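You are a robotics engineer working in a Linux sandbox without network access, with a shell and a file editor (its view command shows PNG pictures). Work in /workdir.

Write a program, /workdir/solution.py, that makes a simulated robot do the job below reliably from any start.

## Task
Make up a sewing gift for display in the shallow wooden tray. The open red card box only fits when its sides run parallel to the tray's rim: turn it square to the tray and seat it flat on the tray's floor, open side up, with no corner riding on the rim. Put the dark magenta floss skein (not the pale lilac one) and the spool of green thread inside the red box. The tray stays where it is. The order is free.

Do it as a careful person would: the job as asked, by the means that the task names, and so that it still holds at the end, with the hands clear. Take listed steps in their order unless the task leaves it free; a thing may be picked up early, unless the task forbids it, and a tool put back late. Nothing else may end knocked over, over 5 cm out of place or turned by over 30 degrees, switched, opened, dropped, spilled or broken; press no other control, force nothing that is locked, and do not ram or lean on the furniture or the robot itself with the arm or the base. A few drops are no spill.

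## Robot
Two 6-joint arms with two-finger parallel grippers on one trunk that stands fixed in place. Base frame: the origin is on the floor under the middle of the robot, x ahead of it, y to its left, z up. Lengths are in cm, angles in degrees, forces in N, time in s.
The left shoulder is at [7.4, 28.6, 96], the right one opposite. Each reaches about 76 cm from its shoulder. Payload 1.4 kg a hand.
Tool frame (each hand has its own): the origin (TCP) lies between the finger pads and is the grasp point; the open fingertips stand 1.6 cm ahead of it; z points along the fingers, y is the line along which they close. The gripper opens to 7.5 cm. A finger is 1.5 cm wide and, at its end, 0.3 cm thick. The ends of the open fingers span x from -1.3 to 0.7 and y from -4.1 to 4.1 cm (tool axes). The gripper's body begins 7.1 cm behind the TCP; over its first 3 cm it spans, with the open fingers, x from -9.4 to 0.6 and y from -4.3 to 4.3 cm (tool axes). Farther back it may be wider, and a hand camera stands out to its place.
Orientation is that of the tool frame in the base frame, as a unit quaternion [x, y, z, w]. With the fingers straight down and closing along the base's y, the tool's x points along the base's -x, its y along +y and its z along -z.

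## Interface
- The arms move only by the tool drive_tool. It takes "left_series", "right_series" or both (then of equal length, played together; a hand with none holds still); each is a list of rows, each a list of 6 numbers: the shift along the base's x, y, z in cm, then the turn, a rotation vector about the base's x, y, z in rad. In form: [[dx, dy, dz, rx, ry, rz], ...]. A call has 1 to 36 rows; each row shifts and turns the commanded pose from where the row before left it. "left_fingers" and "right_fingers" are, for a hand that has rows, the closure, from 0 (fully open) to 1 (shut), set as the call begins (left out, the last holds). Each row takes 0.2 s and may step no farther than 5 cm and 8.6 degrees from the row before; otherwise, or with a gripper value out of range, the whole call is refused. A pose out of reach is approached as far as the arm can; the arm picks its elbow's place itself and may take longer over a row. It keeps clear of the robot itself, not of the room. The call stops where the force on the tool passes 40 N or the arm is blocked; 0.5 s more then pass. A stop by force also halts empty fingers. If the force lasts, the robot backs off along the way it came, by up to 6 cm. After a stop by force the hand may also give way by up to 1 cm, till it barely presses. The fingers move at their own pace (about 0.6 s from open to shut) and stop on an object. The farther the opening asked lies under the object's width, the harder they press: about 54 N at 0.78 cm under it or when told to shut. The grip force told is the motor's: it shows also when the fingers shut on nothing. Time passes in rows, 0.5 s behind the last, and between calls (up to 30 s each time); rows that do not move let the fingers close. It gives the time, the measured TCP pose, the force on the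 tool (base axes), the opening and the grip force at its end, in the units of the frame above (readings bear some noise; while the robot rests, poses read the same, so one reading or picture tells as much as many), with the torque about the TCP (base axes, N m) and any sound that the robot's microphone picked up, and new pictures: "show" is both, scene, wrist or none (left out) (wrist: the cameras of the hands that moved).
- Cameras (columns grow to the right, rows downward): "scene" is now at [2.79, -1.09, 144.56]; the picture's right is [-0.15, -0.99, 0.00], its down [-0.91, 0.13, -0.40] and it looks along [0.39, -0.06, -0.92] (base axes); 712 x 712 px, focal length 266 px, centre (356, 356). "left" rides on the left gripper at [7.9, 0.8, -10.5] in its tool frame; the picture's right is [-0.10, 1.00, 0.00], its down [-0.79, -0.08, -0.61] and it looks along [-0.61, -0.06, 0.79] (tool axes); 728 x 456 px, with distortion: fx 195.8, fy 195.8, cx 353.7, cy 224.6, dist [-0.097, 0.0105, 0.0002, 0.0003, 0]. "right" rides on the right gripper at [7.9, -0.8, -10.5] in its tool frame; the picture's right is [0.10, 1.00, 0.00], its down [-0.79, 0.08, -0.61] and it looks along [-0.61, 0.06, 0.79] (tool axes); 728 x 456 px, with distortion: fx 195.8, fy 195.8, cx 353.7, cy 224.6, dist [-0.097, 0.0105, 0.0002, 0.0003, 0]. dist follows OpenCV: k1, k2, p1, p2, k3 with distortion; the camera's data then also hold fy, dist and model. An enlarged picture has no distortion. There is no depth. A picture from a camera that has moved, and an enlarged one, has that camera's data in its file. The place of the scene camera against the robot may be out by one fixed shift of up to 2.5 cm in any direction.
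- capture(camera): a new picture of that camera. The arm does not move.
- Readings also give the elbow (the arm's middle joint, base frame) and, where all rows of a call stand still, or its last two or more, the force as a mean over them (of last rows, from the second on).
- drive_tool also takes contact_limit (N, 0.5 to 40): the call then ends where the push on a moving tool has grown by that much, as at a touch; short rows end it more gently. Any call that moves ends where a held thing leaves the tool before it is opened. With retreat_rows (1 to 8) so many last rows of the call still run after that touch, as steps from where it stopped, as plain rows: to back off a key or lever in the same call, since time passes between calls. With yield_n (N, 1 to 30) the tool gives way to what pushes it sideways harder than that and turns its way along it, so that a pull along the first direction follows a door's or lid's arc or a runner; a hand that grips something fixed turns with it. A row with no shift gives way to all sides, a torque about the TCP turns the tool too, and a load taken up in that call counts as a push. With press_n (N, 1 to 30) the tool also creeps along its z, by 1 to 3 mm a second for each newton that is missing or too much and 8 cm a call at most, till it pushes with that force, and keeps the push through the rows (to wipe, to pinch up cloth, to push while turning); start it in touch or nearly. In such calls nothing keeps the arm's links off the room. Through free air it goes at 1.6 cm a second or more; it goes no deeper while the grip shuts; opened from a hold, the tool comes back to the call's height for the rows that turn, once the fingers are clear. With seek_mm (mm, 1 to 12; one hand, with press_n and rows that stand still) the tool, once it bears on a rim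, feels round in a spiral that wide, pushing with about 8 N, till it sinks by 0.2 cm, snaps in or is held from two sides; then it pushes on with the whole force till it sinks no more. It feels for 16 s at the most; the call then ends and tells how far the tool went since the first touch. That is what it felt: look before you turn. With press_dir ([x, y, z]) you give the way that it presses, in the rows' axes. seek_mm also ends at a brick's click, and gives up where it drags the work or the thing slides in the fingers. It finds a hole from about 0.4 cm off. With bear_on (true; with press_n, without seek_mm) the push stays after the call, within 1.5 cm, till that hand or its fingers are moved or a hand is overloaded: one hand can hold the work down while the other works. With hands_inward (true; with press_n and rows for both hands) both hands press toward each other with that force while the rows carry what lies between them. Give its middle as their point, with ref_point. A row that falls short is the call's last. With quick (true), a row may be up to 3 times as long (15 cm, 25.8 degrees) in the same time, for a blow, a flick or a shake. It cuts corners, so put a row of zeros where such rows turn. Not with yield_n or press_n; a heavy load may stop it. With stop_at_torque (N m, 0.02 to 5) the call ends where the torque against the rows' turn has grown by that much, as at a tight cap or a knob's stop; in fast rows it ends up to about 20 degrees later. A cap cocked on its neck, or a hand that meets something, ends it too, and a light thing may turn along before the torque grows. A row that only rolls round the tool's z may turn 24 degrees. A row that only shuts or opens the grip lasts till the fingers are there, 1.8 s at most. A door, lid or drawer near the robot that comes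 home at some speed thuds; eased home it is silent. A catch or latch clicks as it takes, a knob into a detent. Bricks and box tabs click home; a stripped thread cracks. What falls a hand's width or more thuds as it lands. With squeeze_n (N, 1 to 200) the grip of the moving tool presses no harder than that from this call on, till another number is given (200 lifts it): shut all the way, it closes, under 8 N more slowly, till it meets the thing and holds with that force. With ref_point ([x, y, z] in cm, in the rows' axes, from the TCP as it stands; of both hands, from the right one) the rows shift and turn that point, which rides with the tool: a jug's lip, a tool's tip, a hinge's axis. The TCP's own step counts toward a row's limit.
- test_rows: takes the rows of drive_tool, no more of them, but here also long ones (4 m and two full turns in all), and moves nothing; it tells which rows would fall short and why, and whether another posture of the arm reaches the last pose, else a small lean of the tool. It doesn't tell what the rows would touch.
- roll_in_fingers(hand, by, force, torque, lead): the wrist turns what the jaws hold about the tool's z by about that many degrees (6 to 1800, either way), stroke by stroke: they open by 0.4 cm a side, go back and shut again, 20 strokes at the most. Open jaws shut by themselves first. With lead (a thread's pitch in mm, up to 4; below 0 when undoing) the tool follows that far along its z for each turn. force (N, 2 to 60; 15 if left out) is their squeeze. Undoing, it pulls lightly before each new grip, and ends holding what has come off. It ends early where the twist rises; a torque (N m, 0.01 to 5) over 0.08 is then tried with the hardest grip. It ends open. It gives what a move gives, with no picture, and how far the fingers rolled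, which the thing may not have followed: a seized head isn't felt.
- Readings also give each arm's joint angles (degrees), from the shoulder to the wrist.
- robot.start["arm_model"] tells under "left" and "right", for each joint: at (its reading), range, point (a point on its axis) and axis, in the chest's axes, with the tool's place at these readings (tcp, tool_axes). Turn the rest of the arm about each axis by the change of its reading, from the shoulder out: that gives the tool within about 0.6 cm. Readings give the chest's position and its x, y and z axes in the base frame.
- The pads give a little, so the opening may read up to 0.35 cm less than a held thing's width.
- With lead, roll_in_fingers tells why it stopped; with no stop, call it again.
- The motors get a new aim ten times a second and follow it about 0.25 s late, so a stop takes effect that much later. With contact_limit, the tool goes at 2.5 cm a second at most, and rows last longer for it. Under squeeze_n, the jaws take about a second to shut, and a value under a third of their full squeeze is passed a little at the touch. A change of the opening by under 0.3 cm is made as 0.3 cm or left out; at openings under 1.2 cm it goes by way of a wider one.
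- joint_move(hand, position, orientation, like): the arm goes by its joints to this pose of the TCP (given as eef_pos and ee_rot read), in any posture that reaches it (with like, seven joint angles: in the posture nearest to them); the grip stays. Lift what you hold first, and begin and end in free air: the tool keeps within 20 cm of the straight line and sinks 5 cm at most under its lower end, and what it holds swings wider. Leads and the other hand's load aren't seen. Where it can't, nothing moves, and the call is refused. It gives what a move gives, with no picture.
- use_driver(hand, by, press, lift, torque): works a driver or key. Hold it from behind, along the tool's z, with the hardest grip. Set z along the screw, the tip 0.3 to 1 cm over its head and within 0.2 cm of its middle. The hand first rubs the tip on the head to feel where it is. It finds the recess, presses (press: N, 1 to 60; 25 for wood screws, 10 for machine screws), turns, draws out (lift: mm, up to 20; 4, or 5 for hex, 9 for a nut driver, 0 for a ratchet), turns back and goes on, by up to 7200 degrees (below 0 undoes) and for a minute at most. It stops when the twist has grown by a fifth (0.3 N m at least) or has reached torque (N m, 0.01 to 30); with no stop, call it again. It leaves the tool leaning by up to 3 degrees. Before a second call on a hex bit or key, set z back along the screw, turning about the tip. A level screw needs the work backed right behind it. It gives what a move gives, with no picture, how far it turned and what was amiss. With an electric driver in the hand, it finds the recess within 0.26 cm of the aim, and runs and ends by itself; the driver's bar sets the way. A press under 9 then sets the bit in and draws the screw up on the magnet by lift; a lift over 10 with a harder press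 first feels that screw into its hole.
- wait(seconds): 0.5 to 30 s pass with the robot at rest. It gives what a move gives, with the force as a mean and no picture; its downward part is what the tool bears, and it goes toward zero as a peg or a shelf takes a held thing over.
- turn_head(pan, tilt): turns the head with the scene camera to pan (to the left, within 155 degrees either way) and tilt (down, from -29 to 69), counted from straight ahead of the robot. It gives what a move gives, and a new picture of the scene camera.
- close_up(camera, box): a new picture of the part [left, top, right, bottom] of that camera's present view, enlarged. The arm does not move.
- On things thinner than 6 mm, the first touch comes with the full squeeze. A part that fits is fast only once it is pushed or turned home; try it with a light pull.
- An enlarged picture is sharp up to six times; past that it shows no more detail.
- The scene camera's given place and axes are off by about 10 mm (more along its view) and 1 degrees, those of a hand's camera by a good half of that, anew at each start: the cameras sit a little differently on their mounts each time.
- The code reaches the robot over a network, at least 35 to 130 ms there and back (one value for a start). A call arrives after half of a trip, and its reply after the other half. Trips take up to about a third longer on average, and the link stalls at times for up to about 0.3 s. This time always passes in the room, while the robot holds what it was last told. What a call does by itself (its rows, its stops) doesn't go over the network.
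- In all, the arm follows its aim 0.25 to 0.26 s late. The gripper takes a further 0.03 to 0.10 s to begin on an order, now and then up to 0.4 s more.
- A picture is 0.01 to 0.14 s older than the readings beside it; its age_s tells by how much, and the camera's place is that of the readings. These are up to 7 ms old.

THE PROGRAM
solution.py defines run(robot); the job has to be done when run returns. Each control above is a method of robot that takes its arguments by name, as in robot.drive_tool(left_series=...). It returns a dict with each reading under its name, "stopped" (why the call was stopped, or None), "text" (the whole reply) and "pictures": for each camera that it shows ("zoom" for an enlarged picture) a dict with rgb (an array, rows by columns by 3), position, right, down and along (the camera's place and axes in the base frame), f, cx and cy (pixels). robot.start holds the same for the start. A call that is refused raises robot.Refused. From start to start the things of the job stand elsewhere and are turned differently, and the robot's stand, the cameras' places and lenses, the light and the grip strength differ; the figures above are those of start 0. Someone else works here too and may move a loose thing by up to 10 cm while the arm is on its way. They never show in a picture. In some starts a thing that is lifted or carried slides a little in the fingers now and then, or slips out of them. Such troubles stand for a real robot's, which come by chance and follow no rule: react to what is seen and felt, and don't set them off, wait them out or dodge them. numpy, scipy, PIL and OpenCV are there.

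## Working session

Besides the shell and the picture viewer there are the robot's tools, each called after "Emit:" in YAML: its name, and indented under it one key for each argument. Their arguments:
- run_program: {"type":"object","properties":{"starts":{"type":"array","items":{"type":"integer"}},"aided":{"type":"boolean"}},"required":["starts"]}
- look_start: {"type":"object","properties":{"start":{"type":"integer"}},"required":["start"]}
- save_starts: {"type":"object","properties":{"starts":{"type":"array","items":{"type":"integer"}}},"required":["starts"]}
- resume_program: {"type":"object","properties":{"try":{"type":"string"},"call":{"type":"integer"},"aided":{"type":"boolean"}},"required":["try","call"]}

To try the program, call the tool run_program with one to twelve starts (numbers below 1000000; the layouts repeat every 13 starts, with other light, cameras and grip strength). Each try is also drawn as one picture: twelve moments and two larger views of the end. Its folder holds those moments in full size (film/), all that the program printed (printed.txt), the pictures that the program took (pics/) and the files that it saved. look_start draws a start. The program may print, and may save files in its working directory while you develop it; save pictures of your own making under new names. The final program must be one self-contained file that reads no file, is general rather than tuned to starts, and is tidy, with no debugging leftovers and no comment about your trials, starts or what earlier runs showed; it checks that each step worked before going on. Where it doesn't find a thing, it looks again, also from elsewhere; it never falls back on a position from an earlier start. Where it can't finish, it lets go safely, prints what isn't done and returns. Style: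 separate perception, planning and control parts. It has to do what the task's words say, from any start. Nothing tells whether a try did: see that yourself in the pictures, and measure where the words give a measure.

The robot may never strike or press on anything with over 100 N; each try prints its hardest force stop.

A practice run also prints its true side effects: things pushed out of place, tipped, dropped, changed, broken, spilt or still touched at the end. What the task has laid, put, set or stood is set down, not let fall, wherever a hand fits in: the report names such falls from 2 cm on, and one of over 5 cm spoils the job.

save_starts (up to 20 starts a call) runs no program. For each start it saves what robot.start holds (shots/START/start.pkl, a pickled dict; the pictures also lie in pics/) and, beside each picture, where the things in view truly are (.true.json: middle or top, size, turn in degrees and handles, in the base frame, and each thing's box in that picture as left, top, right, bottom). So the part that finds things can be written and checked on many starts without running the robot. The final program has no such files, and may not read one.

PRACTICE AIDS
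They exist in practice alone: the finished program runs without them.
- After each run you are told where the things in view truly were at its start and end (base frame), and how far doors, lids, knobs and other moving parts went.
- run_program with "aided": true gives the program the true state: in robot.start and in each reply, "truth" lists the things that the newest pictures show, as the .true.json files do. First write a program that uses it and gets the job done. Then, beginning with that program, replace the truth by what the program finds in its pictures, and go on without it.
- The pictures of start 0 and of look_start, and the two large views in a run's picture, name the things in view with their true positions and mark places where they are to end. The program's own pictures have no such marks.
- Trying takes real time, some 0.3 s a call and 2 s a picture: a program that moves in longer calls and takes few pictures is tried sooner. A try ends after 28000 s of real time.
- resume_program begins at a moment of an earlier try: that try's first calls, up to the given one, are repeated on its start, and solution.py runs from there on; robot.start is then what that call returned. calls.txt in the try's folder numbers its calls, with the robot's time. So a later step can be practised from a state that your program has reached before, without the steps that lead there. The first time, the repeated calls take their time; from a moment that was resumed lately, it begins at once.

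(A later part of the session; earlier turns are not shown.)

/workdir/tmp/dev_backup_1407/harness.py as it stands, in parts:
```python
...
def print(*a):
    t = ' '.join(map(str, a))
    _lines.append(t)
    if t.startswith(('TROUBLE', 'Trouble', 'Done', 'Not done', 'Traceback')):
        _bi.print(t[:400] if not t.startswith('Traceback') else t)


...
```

View /workdir/tmp/a.png

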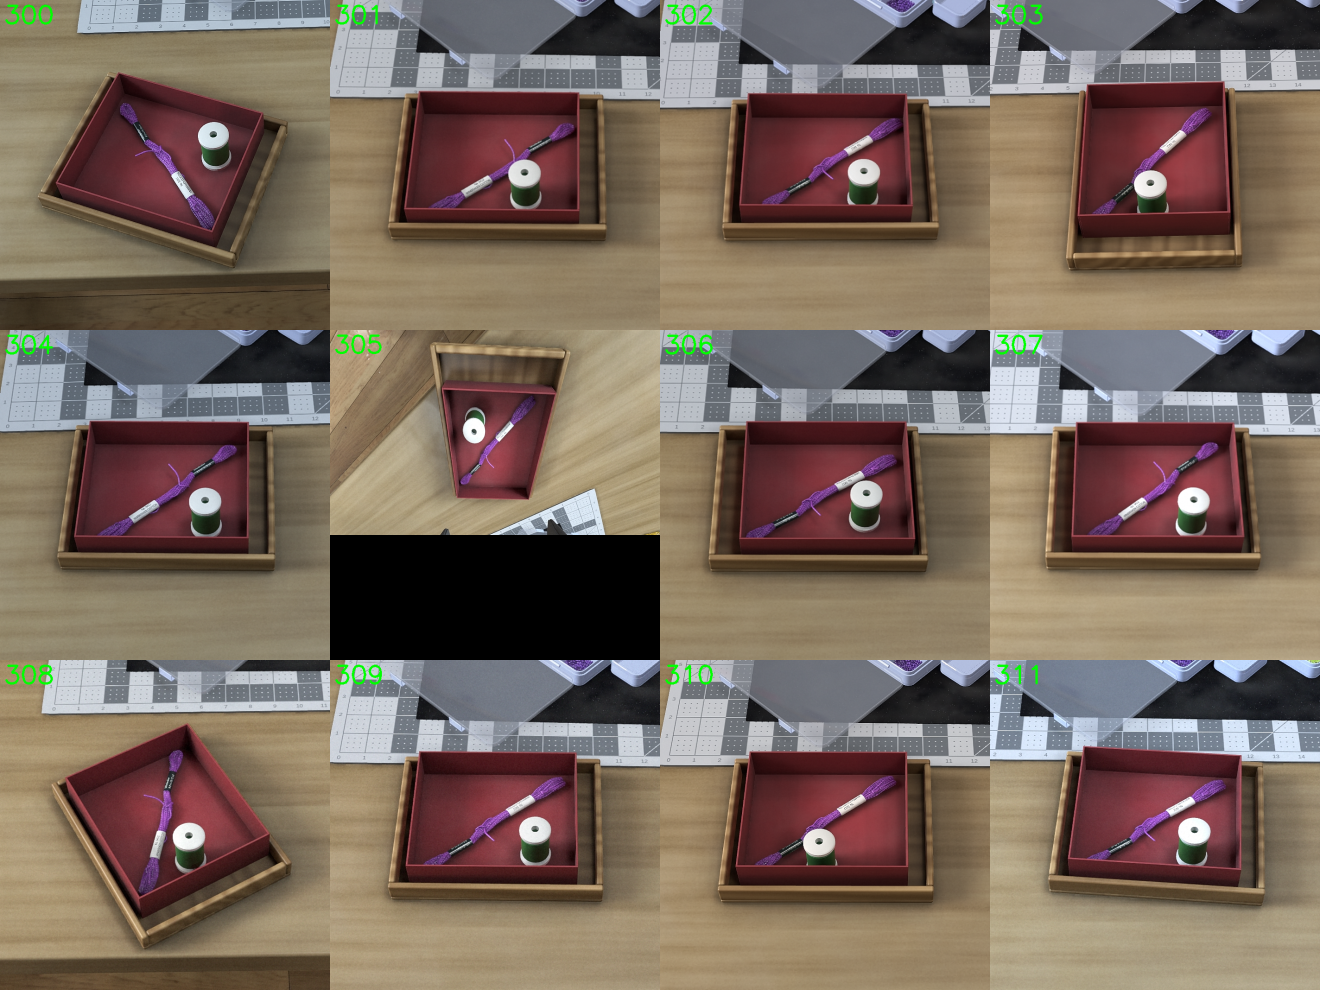

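```bash
cd /workdir && cat dev/t48.py; for s in 300 301 304 305; do echo == $s; python3 dev/t48.py runs/027_start$s sol; done; tail -22 runs/027_start305/calls.txt | cut -c1-170
```

```text
# head surveys from a run's pics/ folder: python3 dev/t48.py run module...
import sys,glob,json,cv2,importlib,numpy as np
sys.path[:0]=['/workdir/dev','/workdir/tmp']; np.set_printoptions(precision=2,suppress=True)
P=sorted(glob.glob(sys.argv[1]+'/pics/*.png'))
for m in sys.argv[2:]:
    S=importlib.import_module(m); last=None
    V=lambda p:S.View({**json.load(open(p[:-3]+'json')),'rgb':cv2.imread(p)[:,:,::-1]})
    for i,p in enumerate(P[:-1]):
        if p.endswith('scene.png') and P[i+1].endswith('zoom.png') and int(p[-13:-10])>1:
            it=iter(P[i+1:])
            def zoom(plain,point,reach):
                v=V(next(it)); v.pose=plain.pose@S.inverse(plain.told)@v.told; return v
            s=S.survey(V(p),zoom,last); last=s or last
            print(m,p[-13:-10],S.step_of(S.inverse(s.poses['tray'])@s.poses['box']),S.step_of(s.poses['tray'])[[0,1,5]],s.unfinished())
== 300
sol 019 [-39.94 -14.72   0.01   0.01   0.   -32.15] [44.29 10.22 70.95] ['box', 'skein', 'spool']
sol 086 [ 0.12  0.06  0.49 -0.02 -0.07  0.05] [44.33 10.28 70.92] ['skein', 'spool']
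sol 102 [ 0.12  0.06  0.49 -0.02 -0.07  0.07] [44.32 10.28 70.91] ['skein', 'spool']
sol 145 [ 0.12  0.03  0.49 -0.01 -0.08  0.02] [44.34 10.28 70.95] ['spool']
sol 183 [ 0.05  0.01  0.49 -0.02 -0.05 -0.  ] [44.33 10.27 70.89] []
== 301
sol 019 [-26.45  11.51   0.04   0.     0.02 -60.34] [54.79  4.73 89.12] ['box', 'skein', 'spool']
sol 086 [ 0.49  0.21  0.56  0.27 -0.1  -0.02] [54.45  4.59 89.32] ['skein', 'spool']
sol 102 [ 0.5   0.19  0.51  0.26 -0.14  0.01] [54.48  4.61 89.31] ['skein', 'spool']
sol 144 [ 0.37  0.33  0.53  0.26 -0.1  -0.24] [54.47  4.59 89.29] ['spool']
sol 179 [ 0.38  0.31  0.49  0.27 -0.09 -0.27] [54.49  4.61 89.33] []
== 304
sol 020 [-35.17   4.45   0.    -0.    -0.01 -64.95] [53.35  5.68 89.22] ['box', 'skein', 'spool']
sol 049 [-26.19   0.73  -0.01  -0.03  -0.01 -62.91] [53.36  5.68 89.22] ['box', 'skein', 'spool']
sol 110 [ 0.35  0.13  0.53  0.19 -0.1   0.04] [53.29  5.56 89.19] ['skein', 'spool']
sol 154 [ 0.33  0.1   0.51  0.21 -0.04  0.05] [53.3   5.57 89.15] ['spool']
sol 192 [ 0.33  0.11  0.54  0.2  -0.08  0.04] [53.29  5.55 89.19] []
== 305
sol 019 [-26.04  24.55   0.    -0.01  -0.01 141.39] [ 43.27   9.67 144.92] ['box', 'skein', 'spool']
sol 047 [-19.84  27.48  -0.02  -0.01   0.03 142.83] [ 43.27   9.67 144.91] ['box', 'skein', 'spool']
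sol 110 [ -0.71   0.16   0.5   -0.09   0.09 179.79] [ 43.27   9.67 144.83] ['skein', 'spool']
sol 153 [ -0.97   0.11   0.48  -0.08   0.06 179.77] [ 43.27   9.65 144.79] ['spool']
sol 184 [ -0.96   0.13   0.55  -0.09   0.08 179.82] [ 43.24   9.63 144.77] ['spool']
149 239.2 s drive_tool
150 240.7 s drive_tool
151 242.3 s drive_tool
152 243.9 s drive_tool
153 245.9 s drive_tool
154 249.2 s drive_tool
155 254.0 s drive_tool
156 254.1 s capture
157 254.4 s close_up
158 254.7 s close_up
159 259.4 s drive_tool
160 259.4 s capture
161 259.8 s close_up
162 263.0 s drive_tool
163 263.0 s capture
164 266.5 s drive_tool
165 269.6 s drive_tool
166 269.7 s capture
167 270.0 s close_up
168 273.6 s drive_tool
169 273.6 s capture
170 277.1 s drive_tool
```

```bash
cd /workdir && cat dev/p3_find.py
```

```text
# ----------------------------------------------------------------------------
# Perception: finding the things
# ----------------------------------------------------------------------------

def blobs(mask, least):
    """The pixels of each patch of a mask that has at least so many, largest first."""
    count, labels, stats, _ = cv2.connectedComponentsWithStats((mask > 0.5).astype(np.uint8))
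    large = sorted((k for k in range(1, count) if stats[k, 4] >= least), key=lambda k: -stats[k, 4])
    return [np.argwhere(labels == k)[:, ::-1] for k in large]


def in_work_area(points):
    """Whether points of the bench lie where a hand could get at them."""
    (near, far), (right, left) = WORK_AREA
    x, y = points[..., 0], points[..., 1]
    return (x > near) & (x < far) & (y > right) & (y < left)


def red_patches(view, least):
    """The pixels of the large red patches, largest first; a skein that lies across one does not part it."""
    red = cv2.morphologyEx(view.colours["red"], cv2.MORPH_OPEN, np.ones((3, 3)))
    joined = blobs(cv2.dilate(red + view.colours["magenta"], np.ones((3, 3))), least)
    patches = [patch[red[patch[:, 1], patch[:, 0]] > 0] for patch in joined]
    return sorted((patch for patch in patches if len(patch) >= least), key=len, reverse=True)


def guess_box(view):
    """A rough pose of the box: the one whose corners span the same as the largest red patch on the bench."""
    angles = np.radians(np.arange(0, 360, 10))
    ways = np.stack([np.cos(angles), np.sin(angles)])
    for patch in red_patches(view, 400):
        depth = view.focal[0] * np.sqrt(BOX[0] * BOX[1] / len(patch))
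        middle = carry(view.pose, view.rays(patch.mean(0))[0] * depth) - [0, 0, BOX[2] / 2]
        if not in_work_area(middle):
            continue
        extent = (patch @ ways).max(0) + 0.5

        def miss(step):
            span = (view.pixels(carry(shift(*middle) @ nudge(step), corners(BOX))) @ ways).max(0)
            return np.r_[span - extent, step[3:5] / 2]

        results = [least_squares(miss, [0, 0, 0, 0, 0, angle], max_nfev=25) for angle in range(-60, 91, 45)]
        return shift(*middle) @ nudge(min(results, key=lambda result: result.cost).x)
    return None


def visible_box(box, tray):
    """The box's outline, less what the tray's rim hides."""
    return behind(box_outline, inverse(tray) @ box, walls(TRAY + [0, 0, 0.15], TRAY_WALL))


def visible_tray(tray, box):
    """The tray's outline, less what the box hides."""
    return behind(tray_outline, inverse(box) @ tray, [corners(BOX + [0.3, 0.3, 0.15])[[0, -1]]])


def fit_box(view, guess, doubt, search, tray=None):
    return fit_outline(view, box_outline if tray is None else visible_box(guess, tray), guess, doubt, search)


def track_box(view, guess, tray=None):
    """The fit of the held box. With few edges in sight, it has slid only if that fits clearly better."""
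    near = fit_box(view, guess, [0.7, 1, 1, 8, 4, 3], 25, tray)
    if near.good(80, 0.8):
        return near
    best = fit_box(view, guess, [0.03, 0.03, 0.03, 0.2, 0.2, 0.2], 3, tray)
    for fit in (near, fit_box(view, guess, [2, 3, 3, 25, 10, 10], 60, tray)):
        if fit.matched > 1.15 * best.matched + 2:
            best = fit
    return best


def fit_tray(view, guess, doubt, search, box):
    return fit_outline(view, visible_tray(guess, box), guess, doubt, search)


def rim_score(shade, wood, size, scale):
    """For each pixel of a plan view, how much an upright rectangle round it looks like a wooden rim."""
    score = 1.0
    for k in (0, 1):
        length = round((size[1 - k] - 2 * TRAY_WALL) * scale)
        window = (length // 2, 1) if k == 0 else (1, length // 2)
        edge = cv2.blur(np.roll(shade, 1, k) - np.roll(shade, -1, k), window)
        edge = cv2.blur(np.minimum(np.sqrt(cv2.transform(edge * edge, np.ones((1, 3)))), 0.4), window)
        rim = cv2.blur(cv2.blur(wood, window), window)
        for side in (-1, 1):
            outer, middle, inner = (round(side * scale * (size[k] / 2 - part * RIM_WIDTH)) for part in (0.1, 0.5, 0.9))
            score = score * (np.roll(edge, outer, k) + np.roll(edge, inner, k)) * np.roll(rim, middle, k) ** 2
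    return score


def guess_trays(view, bench, count=3):
    """Likely poses of the tray, from plan views at the rim's height turned every way."""
    scale, half = 5.0, np.linalg.norm(np.diff(WORK_AREA)) / 2
    steps = np.arange(-half, half, 1 / scale)
    grid = np.stack(np.meshgrid(steps, steps, 0.0, indexing="ij"), -1)[:, :, 0]
    points = grid + [*WORK_AREA.mean(1), bench + RIM_HEIGHT]
    pixels = view.pixels(points)
    shade = np.log(sample(view.smooth, pixels) + 25)
    layers = (3 * shade - 2 * shade.mean(2, keepdims=True), sample(view.colours["wood"], pixels),
              in_work_area(points).astype(np.float32))
    found = []
    for angle in np.arange(0, 90, 2.5):
        turning = cv2.getRotationMatrix2D((half * scale, half * scale), -angle, 1)
        shade, wood, area = (cv2.warpAffine(layer, turning, (len(steps),) * 2) for layer in layers)
        for quarter in (0, 1):
            score = area * rim_score(shade, wood, TRAY[[quarter, 1 - quarter]], scale)
            best = np.unravel_index(score.argmax(), score.shape)
            pose = shift(*WORK_AREA.mean(1), bench) @ turn(z=angle) @ shift(*grid[best]) @ turn(z=90 * quarter)
            found.append((score[best], pose))
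    poses = []
    for _, pose in sorted(found, key=lambda item: -item[0]):
        if all(np.linalg.norm(pose[:2, 3] - other[:2, 3]) > 1.5
               or abs(wrap(heading(pose) - heading(other), 180)) > 8 for other in poses):
            poses.append(pose)
    return poses[:count]


def guess_spools(view, bench):
    """Where green patches of the thread's size are."""
    places = []
    for patch in blobs(view.colours["green"], 12):
        points = view.on_plane(patch, bench + SPOOL_RADIUS)
        place = points.mean(0)
        if in_work_area(place) and 0.9 < np.linalg.norm(points - place, axis=1).max() < 5:
            places.append(place)
    return places


def lying_spool(middle, angle):
    return shift(*middle) @ turn(z=angle) @ turn(y=90) @ shift(z=-SPOOL_HEIGHT / 2)


def fit_spool(view, place, floor):
    """Fit the spool near a place, standing on the floor's height or else lying on it."""
    pixel = view.pixels(place)[None]
    search = 1.0 * view.focal[0] / np.linalg.norm(place - view.pose[:3, 3])
    foot = shift(*view.on_plane(pixel, floor + 1.3)[0, :2], floor)
    standing = fit_outline(view, spool_outline, foot, [2, 2, 0.2, 1, 1, 0.1], search)
    if standing.good(28, 0.7):
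        return standing
    middle = view.on_plane(pixel, floor + SPOOL_RADIUS)[0]
    lying = [fit_outline(view, spool_outline, lying_spool(middle, angle), [0.2, 2, 2, 20, 2, 0.1], search)
             for angle in range(0, 180, 20)]
    return best_fit([standing, *lying])


def magenta_pixels(view):
    mask = cv2.morphologyEx(view.colours["magenta"], cv2.MORPH_OPEN, np.ones((2, 2)), anchor=(0, 0))
    return np.concatenate([np.zeros((0, 2), int), *blobs(mask, 6)])


def strand(points):
    """The two ends of a level row of points, and the share of the points that lie in the row."""
    near = np.ones(len(points), bool)
    for width in (2.0, 1.2, 1.0):
        middle = points[near].mean(0)
        way = np.linalg.svd(points[near] - middle, full_matrices=False)[2][0]
        across = np.abs((points - middle)[:, :2] @ [-way[1], way[0]])
        near = across <= max(width, np.percentile(across, 30))
    return middle + np.outer(np.percentile((points[near] - middle) @ way, [0.2, 99.8]), way), near.mean()


def skein_between(first, second):
    """The skein's pose with its axis from one point to another."""
    way = second - first
    angles = np.degrees([np.arctan2(way[1], way[0]), np.arcsin(unit(way)[2])])
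    return shift(*(first + second) / 2) @ turn(z=angles[0]) @ turn(y=-angles[1]) @ shift(z=-SKEIN_HEIGHT / 2)


def rest_skein(scene):
    """The lowest pose of the skein that passes over all rims and lies in line with its sightings."""
    ((eye, ends), *others), best = scene.sightings, None
    tops = scene.surface(["tray", "box"])
    for rises in product(np.arange(0, 9, 0.4), repeat=2):
        points = ends + (eye - ends) * (np.array(rises) / (eye - ends)[:, 2])[:, None]
        pose, length = skein_between(*points), np.linalg.norm(points[1] - points[0])
        x, y, z = carry(inverse(pose), tops).T
        depth = z[(np.abs(x) < length / 2 - 0.5) & (np.abs(y) < 0.4)].max(initial=0)
        misses = [np.linalg.norm(np.cross(point - other, unit(seen - other)), axis=1).min()
                  for point, (other, seen) in product(points, others)]
        cost = sum(rises) + 20 * depth + 1.5 * np.sum(np.square(misses)) + 2 * max(length - SKEIN_LENGTH - 0.5, 0)
        if best is None or cost < best[0]:
            best = cost, pose
    return best[1]


def orient_skein(view, pose):
    """Of the skein's two senses, the one that has its white label in the right place."""
    def whiteness(pose):
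        label = carry(pose, [[x, 0, SKEIN_HEIGHT / 2] for x in SKEIN_LABEL])
        return sample(view.smooth, view.pixels(label)).min(1).sum()

    return max(pose, pose @ turn(z=180), key=whiteness)


def find_skein(view, scene):
    """The pose of the long row of deep magenta in the work area, or None; pale lilac is passed over."""
    pixels = magenta_pixels(view)
    if len(pixels) < 30:
        return None
    points = view.on_plane(pixels, scene.bench + SKEIN_HEIGHT / 2)
    near = in_work_area(points)
    points, colours = points[near], view.smooth[pixels[near, 1], pixels[near, 0]]
    cells = np.round(2 * (points[:, :2] - WORK_AREA[:, 0])).astype(int)
    grid = np.zeros(cells.max(0, initial=0) + 1, bool)
    grid[tuple(cells.T)] = True
    groups = ndimage.label(ndimage.maximum_filter(grid, 10))[0][tuple(cells.T)]
    for group in np.argsort(-np.bincount(groups))[:3]:
        chosen = groups == group
        if chosen.sum() >= 30 and np.median(colours[chosen] @ [0.5, -MAGENTA_DEPTH, 0.5]) > 0:
            ends, straight = strand(points[chosen])
            if 0.6 < np.linalg.norm(ends[1] - ends[0]) / SKEIN_LENGTH < 1.5 and straight > 0.8:
                scene.sightings.append((view.pose[:3, 3], ends))
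                return orient_skein(view, rest_skein(scene))
    return None


def track_skein(view, guess):
    """The skein's pose in the plane of a guess, or None.

    Its place along its length is told by the end nearer to the camera, if that end is in the picture.
    """
    pixels = magenta_pixels(view)
    if len(pixels) < 40:
        return None
    local = copy(view)
    local.pose = inverse(guess) @ view.pose
    points = local.on_plane(pixels, SKEIN_HEIGHT / 2)
    points = points[(np.abs(points[:, 0]) < SKEIN_LENGTH / 2 + 4) & (np.abs(points[:, 1]) < 3.5)]
    if len(points) < 40:
        return None
    ends = strand(points)[0]
    ends = ends[np.argsort(ends[:, 0])]
    length, pose = np.linalg.norm(ends[1] - ends[0]), skein_between(*ends)
    if length < 4:
        return None
    toward = np.sign(carry(inverse(pose), local.pose[:3, 3])[0])
    in_sight = view.shows(view.pixels(carry(guess, [0.55 * toward * SKEIN_LENGTH, 0, 0])))
    return guess @ pose @ shift(toward * (length - SKEIN_LENGTH) / 2 if in_sight else inverse(pose)[0, 3])


def find_spool(view, scene):
    """The pose of the spool of green thread, or None."""
    fit = best_fit([fit_spool(view, place, scene.floor(place)) for place in guess_spools(view, scene.bench)[:3]])
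    return fit.pose if fit.good(18, 0.45) else None


def track_spool(view, guess):
    """The pose of the spool that rests near a guess in the same attitude, or None."""
    middle = carry(guess, [0, 0, SPOOL_HEIGHT / 2])
    ways = [(place - middle)[:2] for place in guess_spools(view, middle[2] - SPOOL_HEIGHT / 2)]
    doubt = [0.2, 1, 1, 10, 0.1, 0.1] if is_lying(guess) else [1, 1, 0.3, 0.1, 0.1, 0.1]
    fit = best_fit([fit_outline(view, spool_outline, shift(*way) @ guess, doubt, 16)
                    for way in [np.zeros(2), *ways] if np.linalg.norm(way) < 5])
    return fit.pose if fit.good(12, 0.35) else None


def camera_from_fingers(views, camera, opening):
    """The hand camera's pose in the tool frame, put right by where it sees the fingertips, or None.

    The views have different backgrounds, so the fingers are what is dark in all of them.
    """
    light = np.max([view.smooth for view in views], axis=(0, 3)).astype(np.uint8)
    mask = cv2.threshold(light, 0, 1, cv2.THRESH_BINARY_INV | cv2.THRESH_OTSU)[1]
    fingers = blobs(cv2.morphologyEx(mask, cv2.MORPH_OPEN, np.ones((3, 3))), 3000)
    if len(fingers) != 2:
        return None
    tips = []
    for finger in fingers:
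        rays = views[0].rays(finger) @ camera[:3, :3].T
        rise = np.arctan2(rays[:, 2], -rays[:, 0])
        tip = unit(rays[rise > rise.max() - 0.004]).mean(0)
        tips.append(tip / np.hypot(tip[0], tip[2]))
    first, second = sorted(tips, key=lambda tip: tip[1])
    distance = (opening + 2 * FINGER_CORNER[1]) / (second[1] - first[1])
    better = camera.copy()
    better[:3, 3] = FINGER_CORNER * [1, 0, 1] - distance * (first + second) / 2
    askew = distance * np.linalg.norm((second - first)[[0, 2]])
    return better if askew < 0.25 and np.linalg.norm(better[:3, 3] - camera[:3, 3]) < 3.5 else None


# ----------------------------------------------------------------------------
# Perception: the whole scene
# ----------------------------------------------------------------------------

@dataclass
class Scene:
    """The bench's height, the turn that levelled the camera, and the poses of the things that were found."""
    bench: float
    levelling: np.ndarray
    poses: dict
    sightings: list = field(default_factory=list)  # of the skein: an eye, and points in line with the two ends

    def within(self, name, points, margin=0.0):
        """Whether all the points lie over the tray or the box."""
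        local = carry(inverse(self.poses[name]), points)
        return bool(np.all(np.abs(local[..., :2]) < {"tray": TRAY, "box": BOX}[name][:2] / 2 + margin))

    def floor(self, point):
        """The height of what a thing stands on at this point."""
        if self.within("box", point):
            return self.poses["box"][2, 3] + BOX_WALL
        return self.bench + TRAY_FLOOR * self.within("tray", point)

    def surface(self, names):
        """Points on those of the named things that were found."""
        found = [carry(self.poses[name], SURFACES[name]) for name in names if name in self.poses]
        return np.vstack([np.zeros((0, 3)), *found])

    def by_rim(self, name):
        """Whether the thing lies so near the tray's rim or the box's walls that it may rest on them."""
        rims = cKDTree(self.surface(["tray", "box"])[:, :2])
        return rims.query(self.surface([name])[:, :2])[0].min() < 2.0

    def propped(self, name):
        """Whether the thing is a skein that rests on a rim, with air under its middle."""
        middle = self.poses[name][:3, 3]
        return name == "skein" and middle[2] > self.floor(middle) + 0.5

    def in_box(self, name):
        """Whether the skein or the spool lies between the box's walls and down on its floor."""
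        if name not in self.poses:
            return False
        axis = {"skein": [[x, 0, SKEIN_HEIGHT / 2] for x in (-0.4 * SKEIN_LENGTH, 0.4 * SKEIN_LENGTH)],
                "spool": [[0, 0, SPOOL_HEIGHT / 2]]}[name]
        points = carry(self.poses[name], axis)
        heights = carry(inverse(self.poses["box"]), points)[:, 2]
        return self.within("box", points) and heights.max() < {"skein": 2.0, "spool": BOX[2]}[name]

    def seated(self):
        """Whether the box is square within the tray's rim, with every corner nearer to the floor than to the rim."""
        box = inverse(self.poses["tray"]) @ self.poses["box"]
        foot = corners(BOX * [1, 1, 0])
        return (box[2, 2] > 0 and carry(box, foot)[:, 2].max() < (TRAY_FLOOR + TRAY[2]) / 2
                and self.within("tray", carry(self.poses["box"], foot), -0.1))

    def unfinished(self):
        """The things that are not in their place, in the order in which to take them."""
        loose = [name for name in ("skein", "spool") if not self.in_box(name)]
        if self.seated():
            return loose
        in_tray = [name for name in loose if name in self.poses and self.within("tray", self.poses[name][:3, 3], 1)]
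        return in_tray + ["box"] + [name for name in loose if name not in in_tray]


def find_box(plain, zoom):
    """A first fit of the box, with the enlarged view that it was made in; None if it does not show."""
    guess = guess_box(plain)
    if guess is None:
        return None, None
    view = zoom(plain, guess[:3, 3], 16)
    fit = fit_box(view, guess, [5, 5, 5, 8, 8, 10], 30)
    return (fit.pose if fit.good(25, 0.25) else None), view


def settle_box(view, box, tray):
    """The box's best fit by a known tray, whose rim and shadow can mislead a first fit."""
    eye, top = carry(inverse(tray), [view.pose[:3, 3], carry(box, [0, 0, BOX[2]])])
    top += (eye - top) * (TRAY_FLOOR + BOX[2] - top[2]) / (eye - top)[2]
    flat = tray @ shift(*top) @ turn(z=heading(inverse(tray) @ box)) @ shift(z=-BOX[2])
    fits = [fit_box(view, guess, [0.4, 0.4, 0.5, 1.5, 1.5, 1.5], None, tray) for guess in (box, flat)]
    fits.append(fit_box(view, box, [5, 5, 5, 8, 8, 10], 30, tray))
    return fit_box(view, best_fit(fits).pose, [2, 2, 2, 4, 4, 4], 3, tray)


def find_tray(view, box, last, doubt):
    """A rough pose of the tray: under the box, at or near its place in the last scene, or wherever a rim shows."""
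    def fits(guesses):
        return [fit_tray(view, guess, [1, 1, *doubt, 4], 4, box) for guess in guesses]

    bench = last.bench if last else box[2, 3]
    fit = best_fit(fits([level(box, bench)] + ([last.poses["tray"]] if last else [])))
    if not fit.good(50, 0.75):
        fit = best_fit([fit, *fits(guess_trays(view, bench))])
    if last and not fit.good(40, 0.7):
        pushed = [last.poses["tray"] @ shift(x, y) for x, y in product((-4, 0, 4), repeat=2)]
        fit = best_fit([fit, *(fit_tray(view, guess, [2, 2, *doubt, 15], None, box) for guess in pushed)])
    return fit.pose if fit.good(30, 0.5) else None


def find_loose(view, scene):
    """Add to the scene what it lacks of the skein and the spool, as far as the view shows them."""
    for name, find in (("skein", find_skein), ("spool", find_spool)):
        pose = None if name in scene.poses else find(view, scene)
        if pose is not None:
            scene.poses[name] = pose


def find_box_and_tray(plain, zoom, last):
    """The poses of the box and the tray and a view of the whole work area, or None.

    `zoom(plain, point, reach)` gives an enlarged view of what lies round a point.
    """
    box, near_box = find_box(plain, zoom)
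    if box is None:
        return None
    doubt = [0.1, 0.2, 0.2] if last else [0.7, 1.5, 1.5]
    wide = zoom(plain, np.r_[WORK_AREA.mean(1), box[2, 3]], 56)
    guess = find_tray(wide, box, last, doubt)
    if guess is None:
        return None
    near_tray = near_box if np.linalg.norm((guess - box)[:2, 3]) < 3 else zoom(plain, guess[:3, 3], 16)
    tray = fit_tray(near_tray, guess, [0.5, 0.5, *doubt, 2], None, box)
    box = settle_box(near_box, box, tray.pose)
    return (box.pose, tray.pose, wide) if tray.good(30, 0.5) and box.good(35, 0.6) else None


def find_bench(plain, zoom):
    """A first scene, or None. The camera's pose is only roughly known, so it is turned till the bench is level."""
    found = find_box_and_tray(plain, zoom, None)
    if found is None:
        return None
    box, tray, _ = found
    on_bench = lean(inverse(tray) @ box) < 3 and np.linalg.norm((box - tray)[:2, 3]) > BOX[1]
    ground = box if on_bench else tray
    pivot = shift(*ground[:3, 3])
    levelling = pivot @ turn(*np.degrees(np.cross(ground[:3, 2], [0, 0, 1]))) @ inverse(pivot)
    return Scene(ground[2, 3], levelling, {"tray": level(tray, ground[2, 3])})


def survey(plain, zoom, last=None):
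    """The scene as a camera shows it, or None; the bench is taken over from a last survey from the same spot."""
    last = last or find_bench(plain, zoom)
    if last is None:
        return None
    plain.pose = last.levelling @ plain.pose
    found = find_box_and_tray(plain, zoom, last)
    if found is None:
        return None
    box, tray, wide = found
    scene = Scene(last.bench, last.levelling, {"tray": level(tray, last.bench), "box": box})
    find_loose(wide, scene)
    return scene
```

```bash
cd /workdir && ls runs/027_start300/pics | sed -n '40,75p' | tr '\n' ' '; echo; ls runs/027_start301/pics | sed -n '40,75p' | tr '\n' ' '; cat dev/mont.py
```

```text
032_right.png 035_right.json 035_right.png 037_right.json 037_right.png 041_right.json 041_right.png 043_right.json 043_right.png 046_right.json 046_right.png 050_right.json 050_right.png 053_right.json 053_right.png 058_right.json 058_right.png 061_right.json 061_right.png 066_right.json 066_right.png 070_right.json 070_right.png 074_right.json 074_right.png 080_right.json 080_right.png 086_scene.json 086_scene.png 087_zoom.json 087_zoom.png 088_zoom.json 088_zoom.png 091_left.json 091_left.png 092_zoom.json 
032_right.png 035_right.json 035_right.png 037_right.json 037_right.png 041_right.json 041_right.png 045_right.json 045_right.png 047_right.json 047_right.png 051_right.json 051_right.png 054_right.json 054_right.png 056_right.json 056_right.png 061_right.json 061_right.png 065_right.json 065_right.png 070_right.json 070_right.png 074_right.json 074_right.png 080_right.json 080_right.png 086_scene.json 086_scene.png 087_zoom.json 087_zoom.png 088_zoom.json 088_zoom.png 091_left.json 091_left.png 092_zoom.json import sys, cv2, numpy as np
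def mont(files,out,cols=2,w=728):
    ims=[]
    for f in files:
        im=cv2.imread(f) if isinstance(f,str) else f
        s=w/im.shape[1]
        if abs(s-1)>0.03: im=cv2.resize(im,None,fx=s,fy=s,interpolation=cv2.INTER_AREA if s<1 else cv2.INTER_CUBIC)
        im=im[:,:w].copy()
        if isinstance(f,str): cv2.putText(im,'/'.join(f.split('/')[-3::2])[-26:],(4,14),0,0.5,(0,255,0),1)
        ims.append(im)
    rows=[]
    for i in range(0,len(ims),cols):
        sub=ims[i:i+cols]; H=max(x.shape[0] for x in sub)
        row=np.zeros((H,w*cols,3),np.uint8)
        for j,x in enumerate(sub): row[:x.shape[0],j*w:j*w+x.shape[1]]=x
        rows.append(row)
    cv2.imwrite(out,np.vstack(rows))
if __name__=='__main__':
    mont(sys.argv[4:],sys.argv[1],int(sys.argv[2]),int(sys.argv[3]))
```

```bash
cd /workdir && python3 dev/mont.py tmp/a.png 2 560 runs/027_start300/pics/088_zoom.png runs/027_start300/pics/104_zoom.png runs/027_start301/pics/088_zoom.png runs/027_start301/pics/104_zoom.png
```

```text
(no output)
```

View /workdir/tmp/a.png

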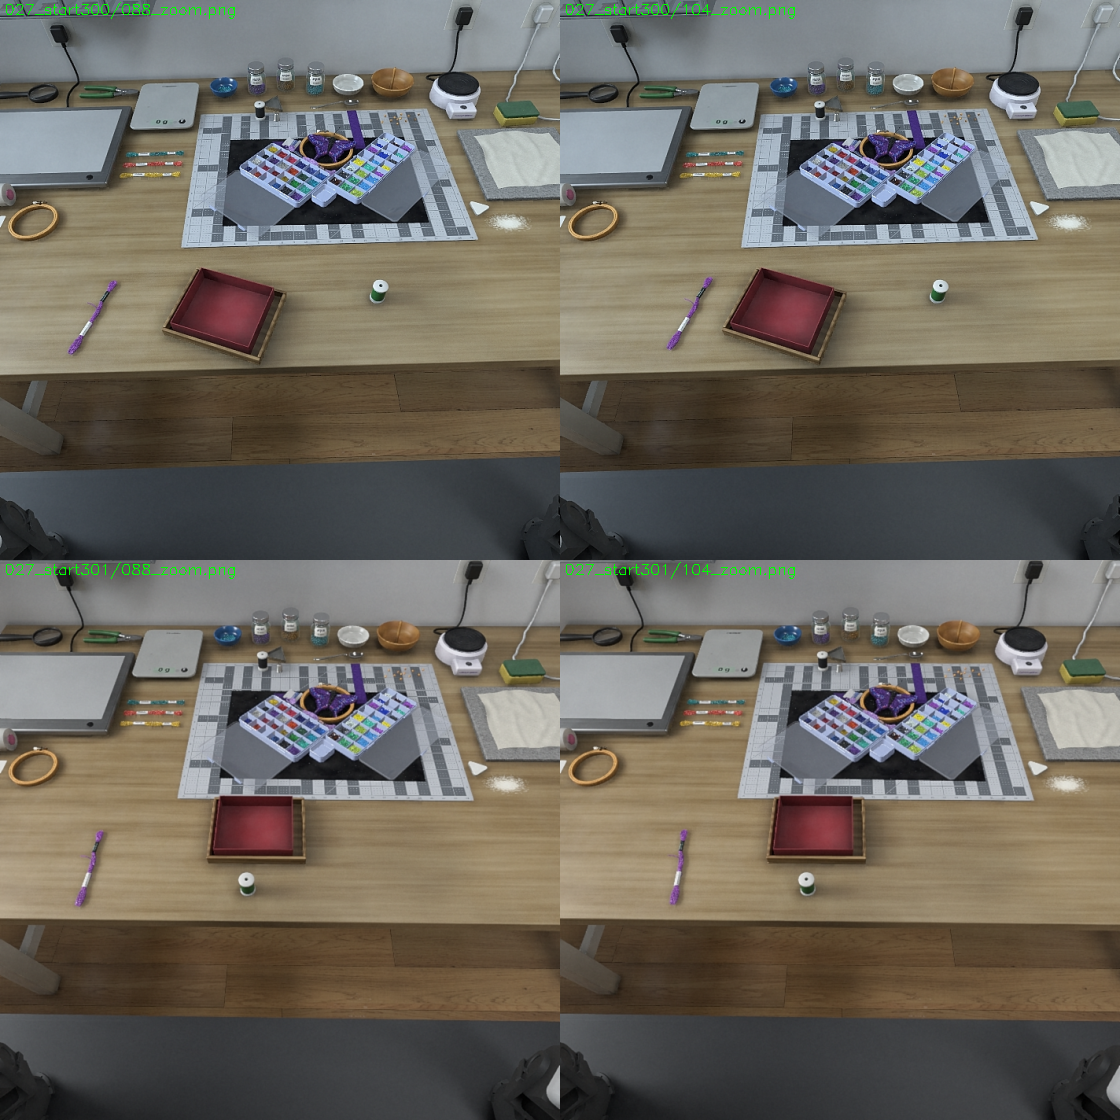

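```bash
cd /workdir && python3 -c "
import random; r=random.Random(2026)
for b in range(5):
    L=[]
    for k in range(12):
        lay=(b*12+k)%13
        n=r.randrange(1000,76000)*13+lay; L.append(n)
    print(L)
"
```

```text
[215969, 557376, 869247, 885108, 187880, 393463, 961343, 729697, 946434, 849468, 764605, 421835]
[17328, 150540, 201683, 502439, 180066, 779185, 32570, 848412, 548438, 371210, 689841, 441568]
[605395, 620697, 654264, 888109, 143041, 593011, 165780, 962863, 929831, 510751, 503056, 792463]
[253068, 539524, 55158, 641485, 632451, 798631, 732423, 167522, 692489, 957742, 862336, 211427]
[737928, 875807, 849691, 691430, 906971, 453701, 728587, 974015, 829508, 887034, 895615, 56245]
```

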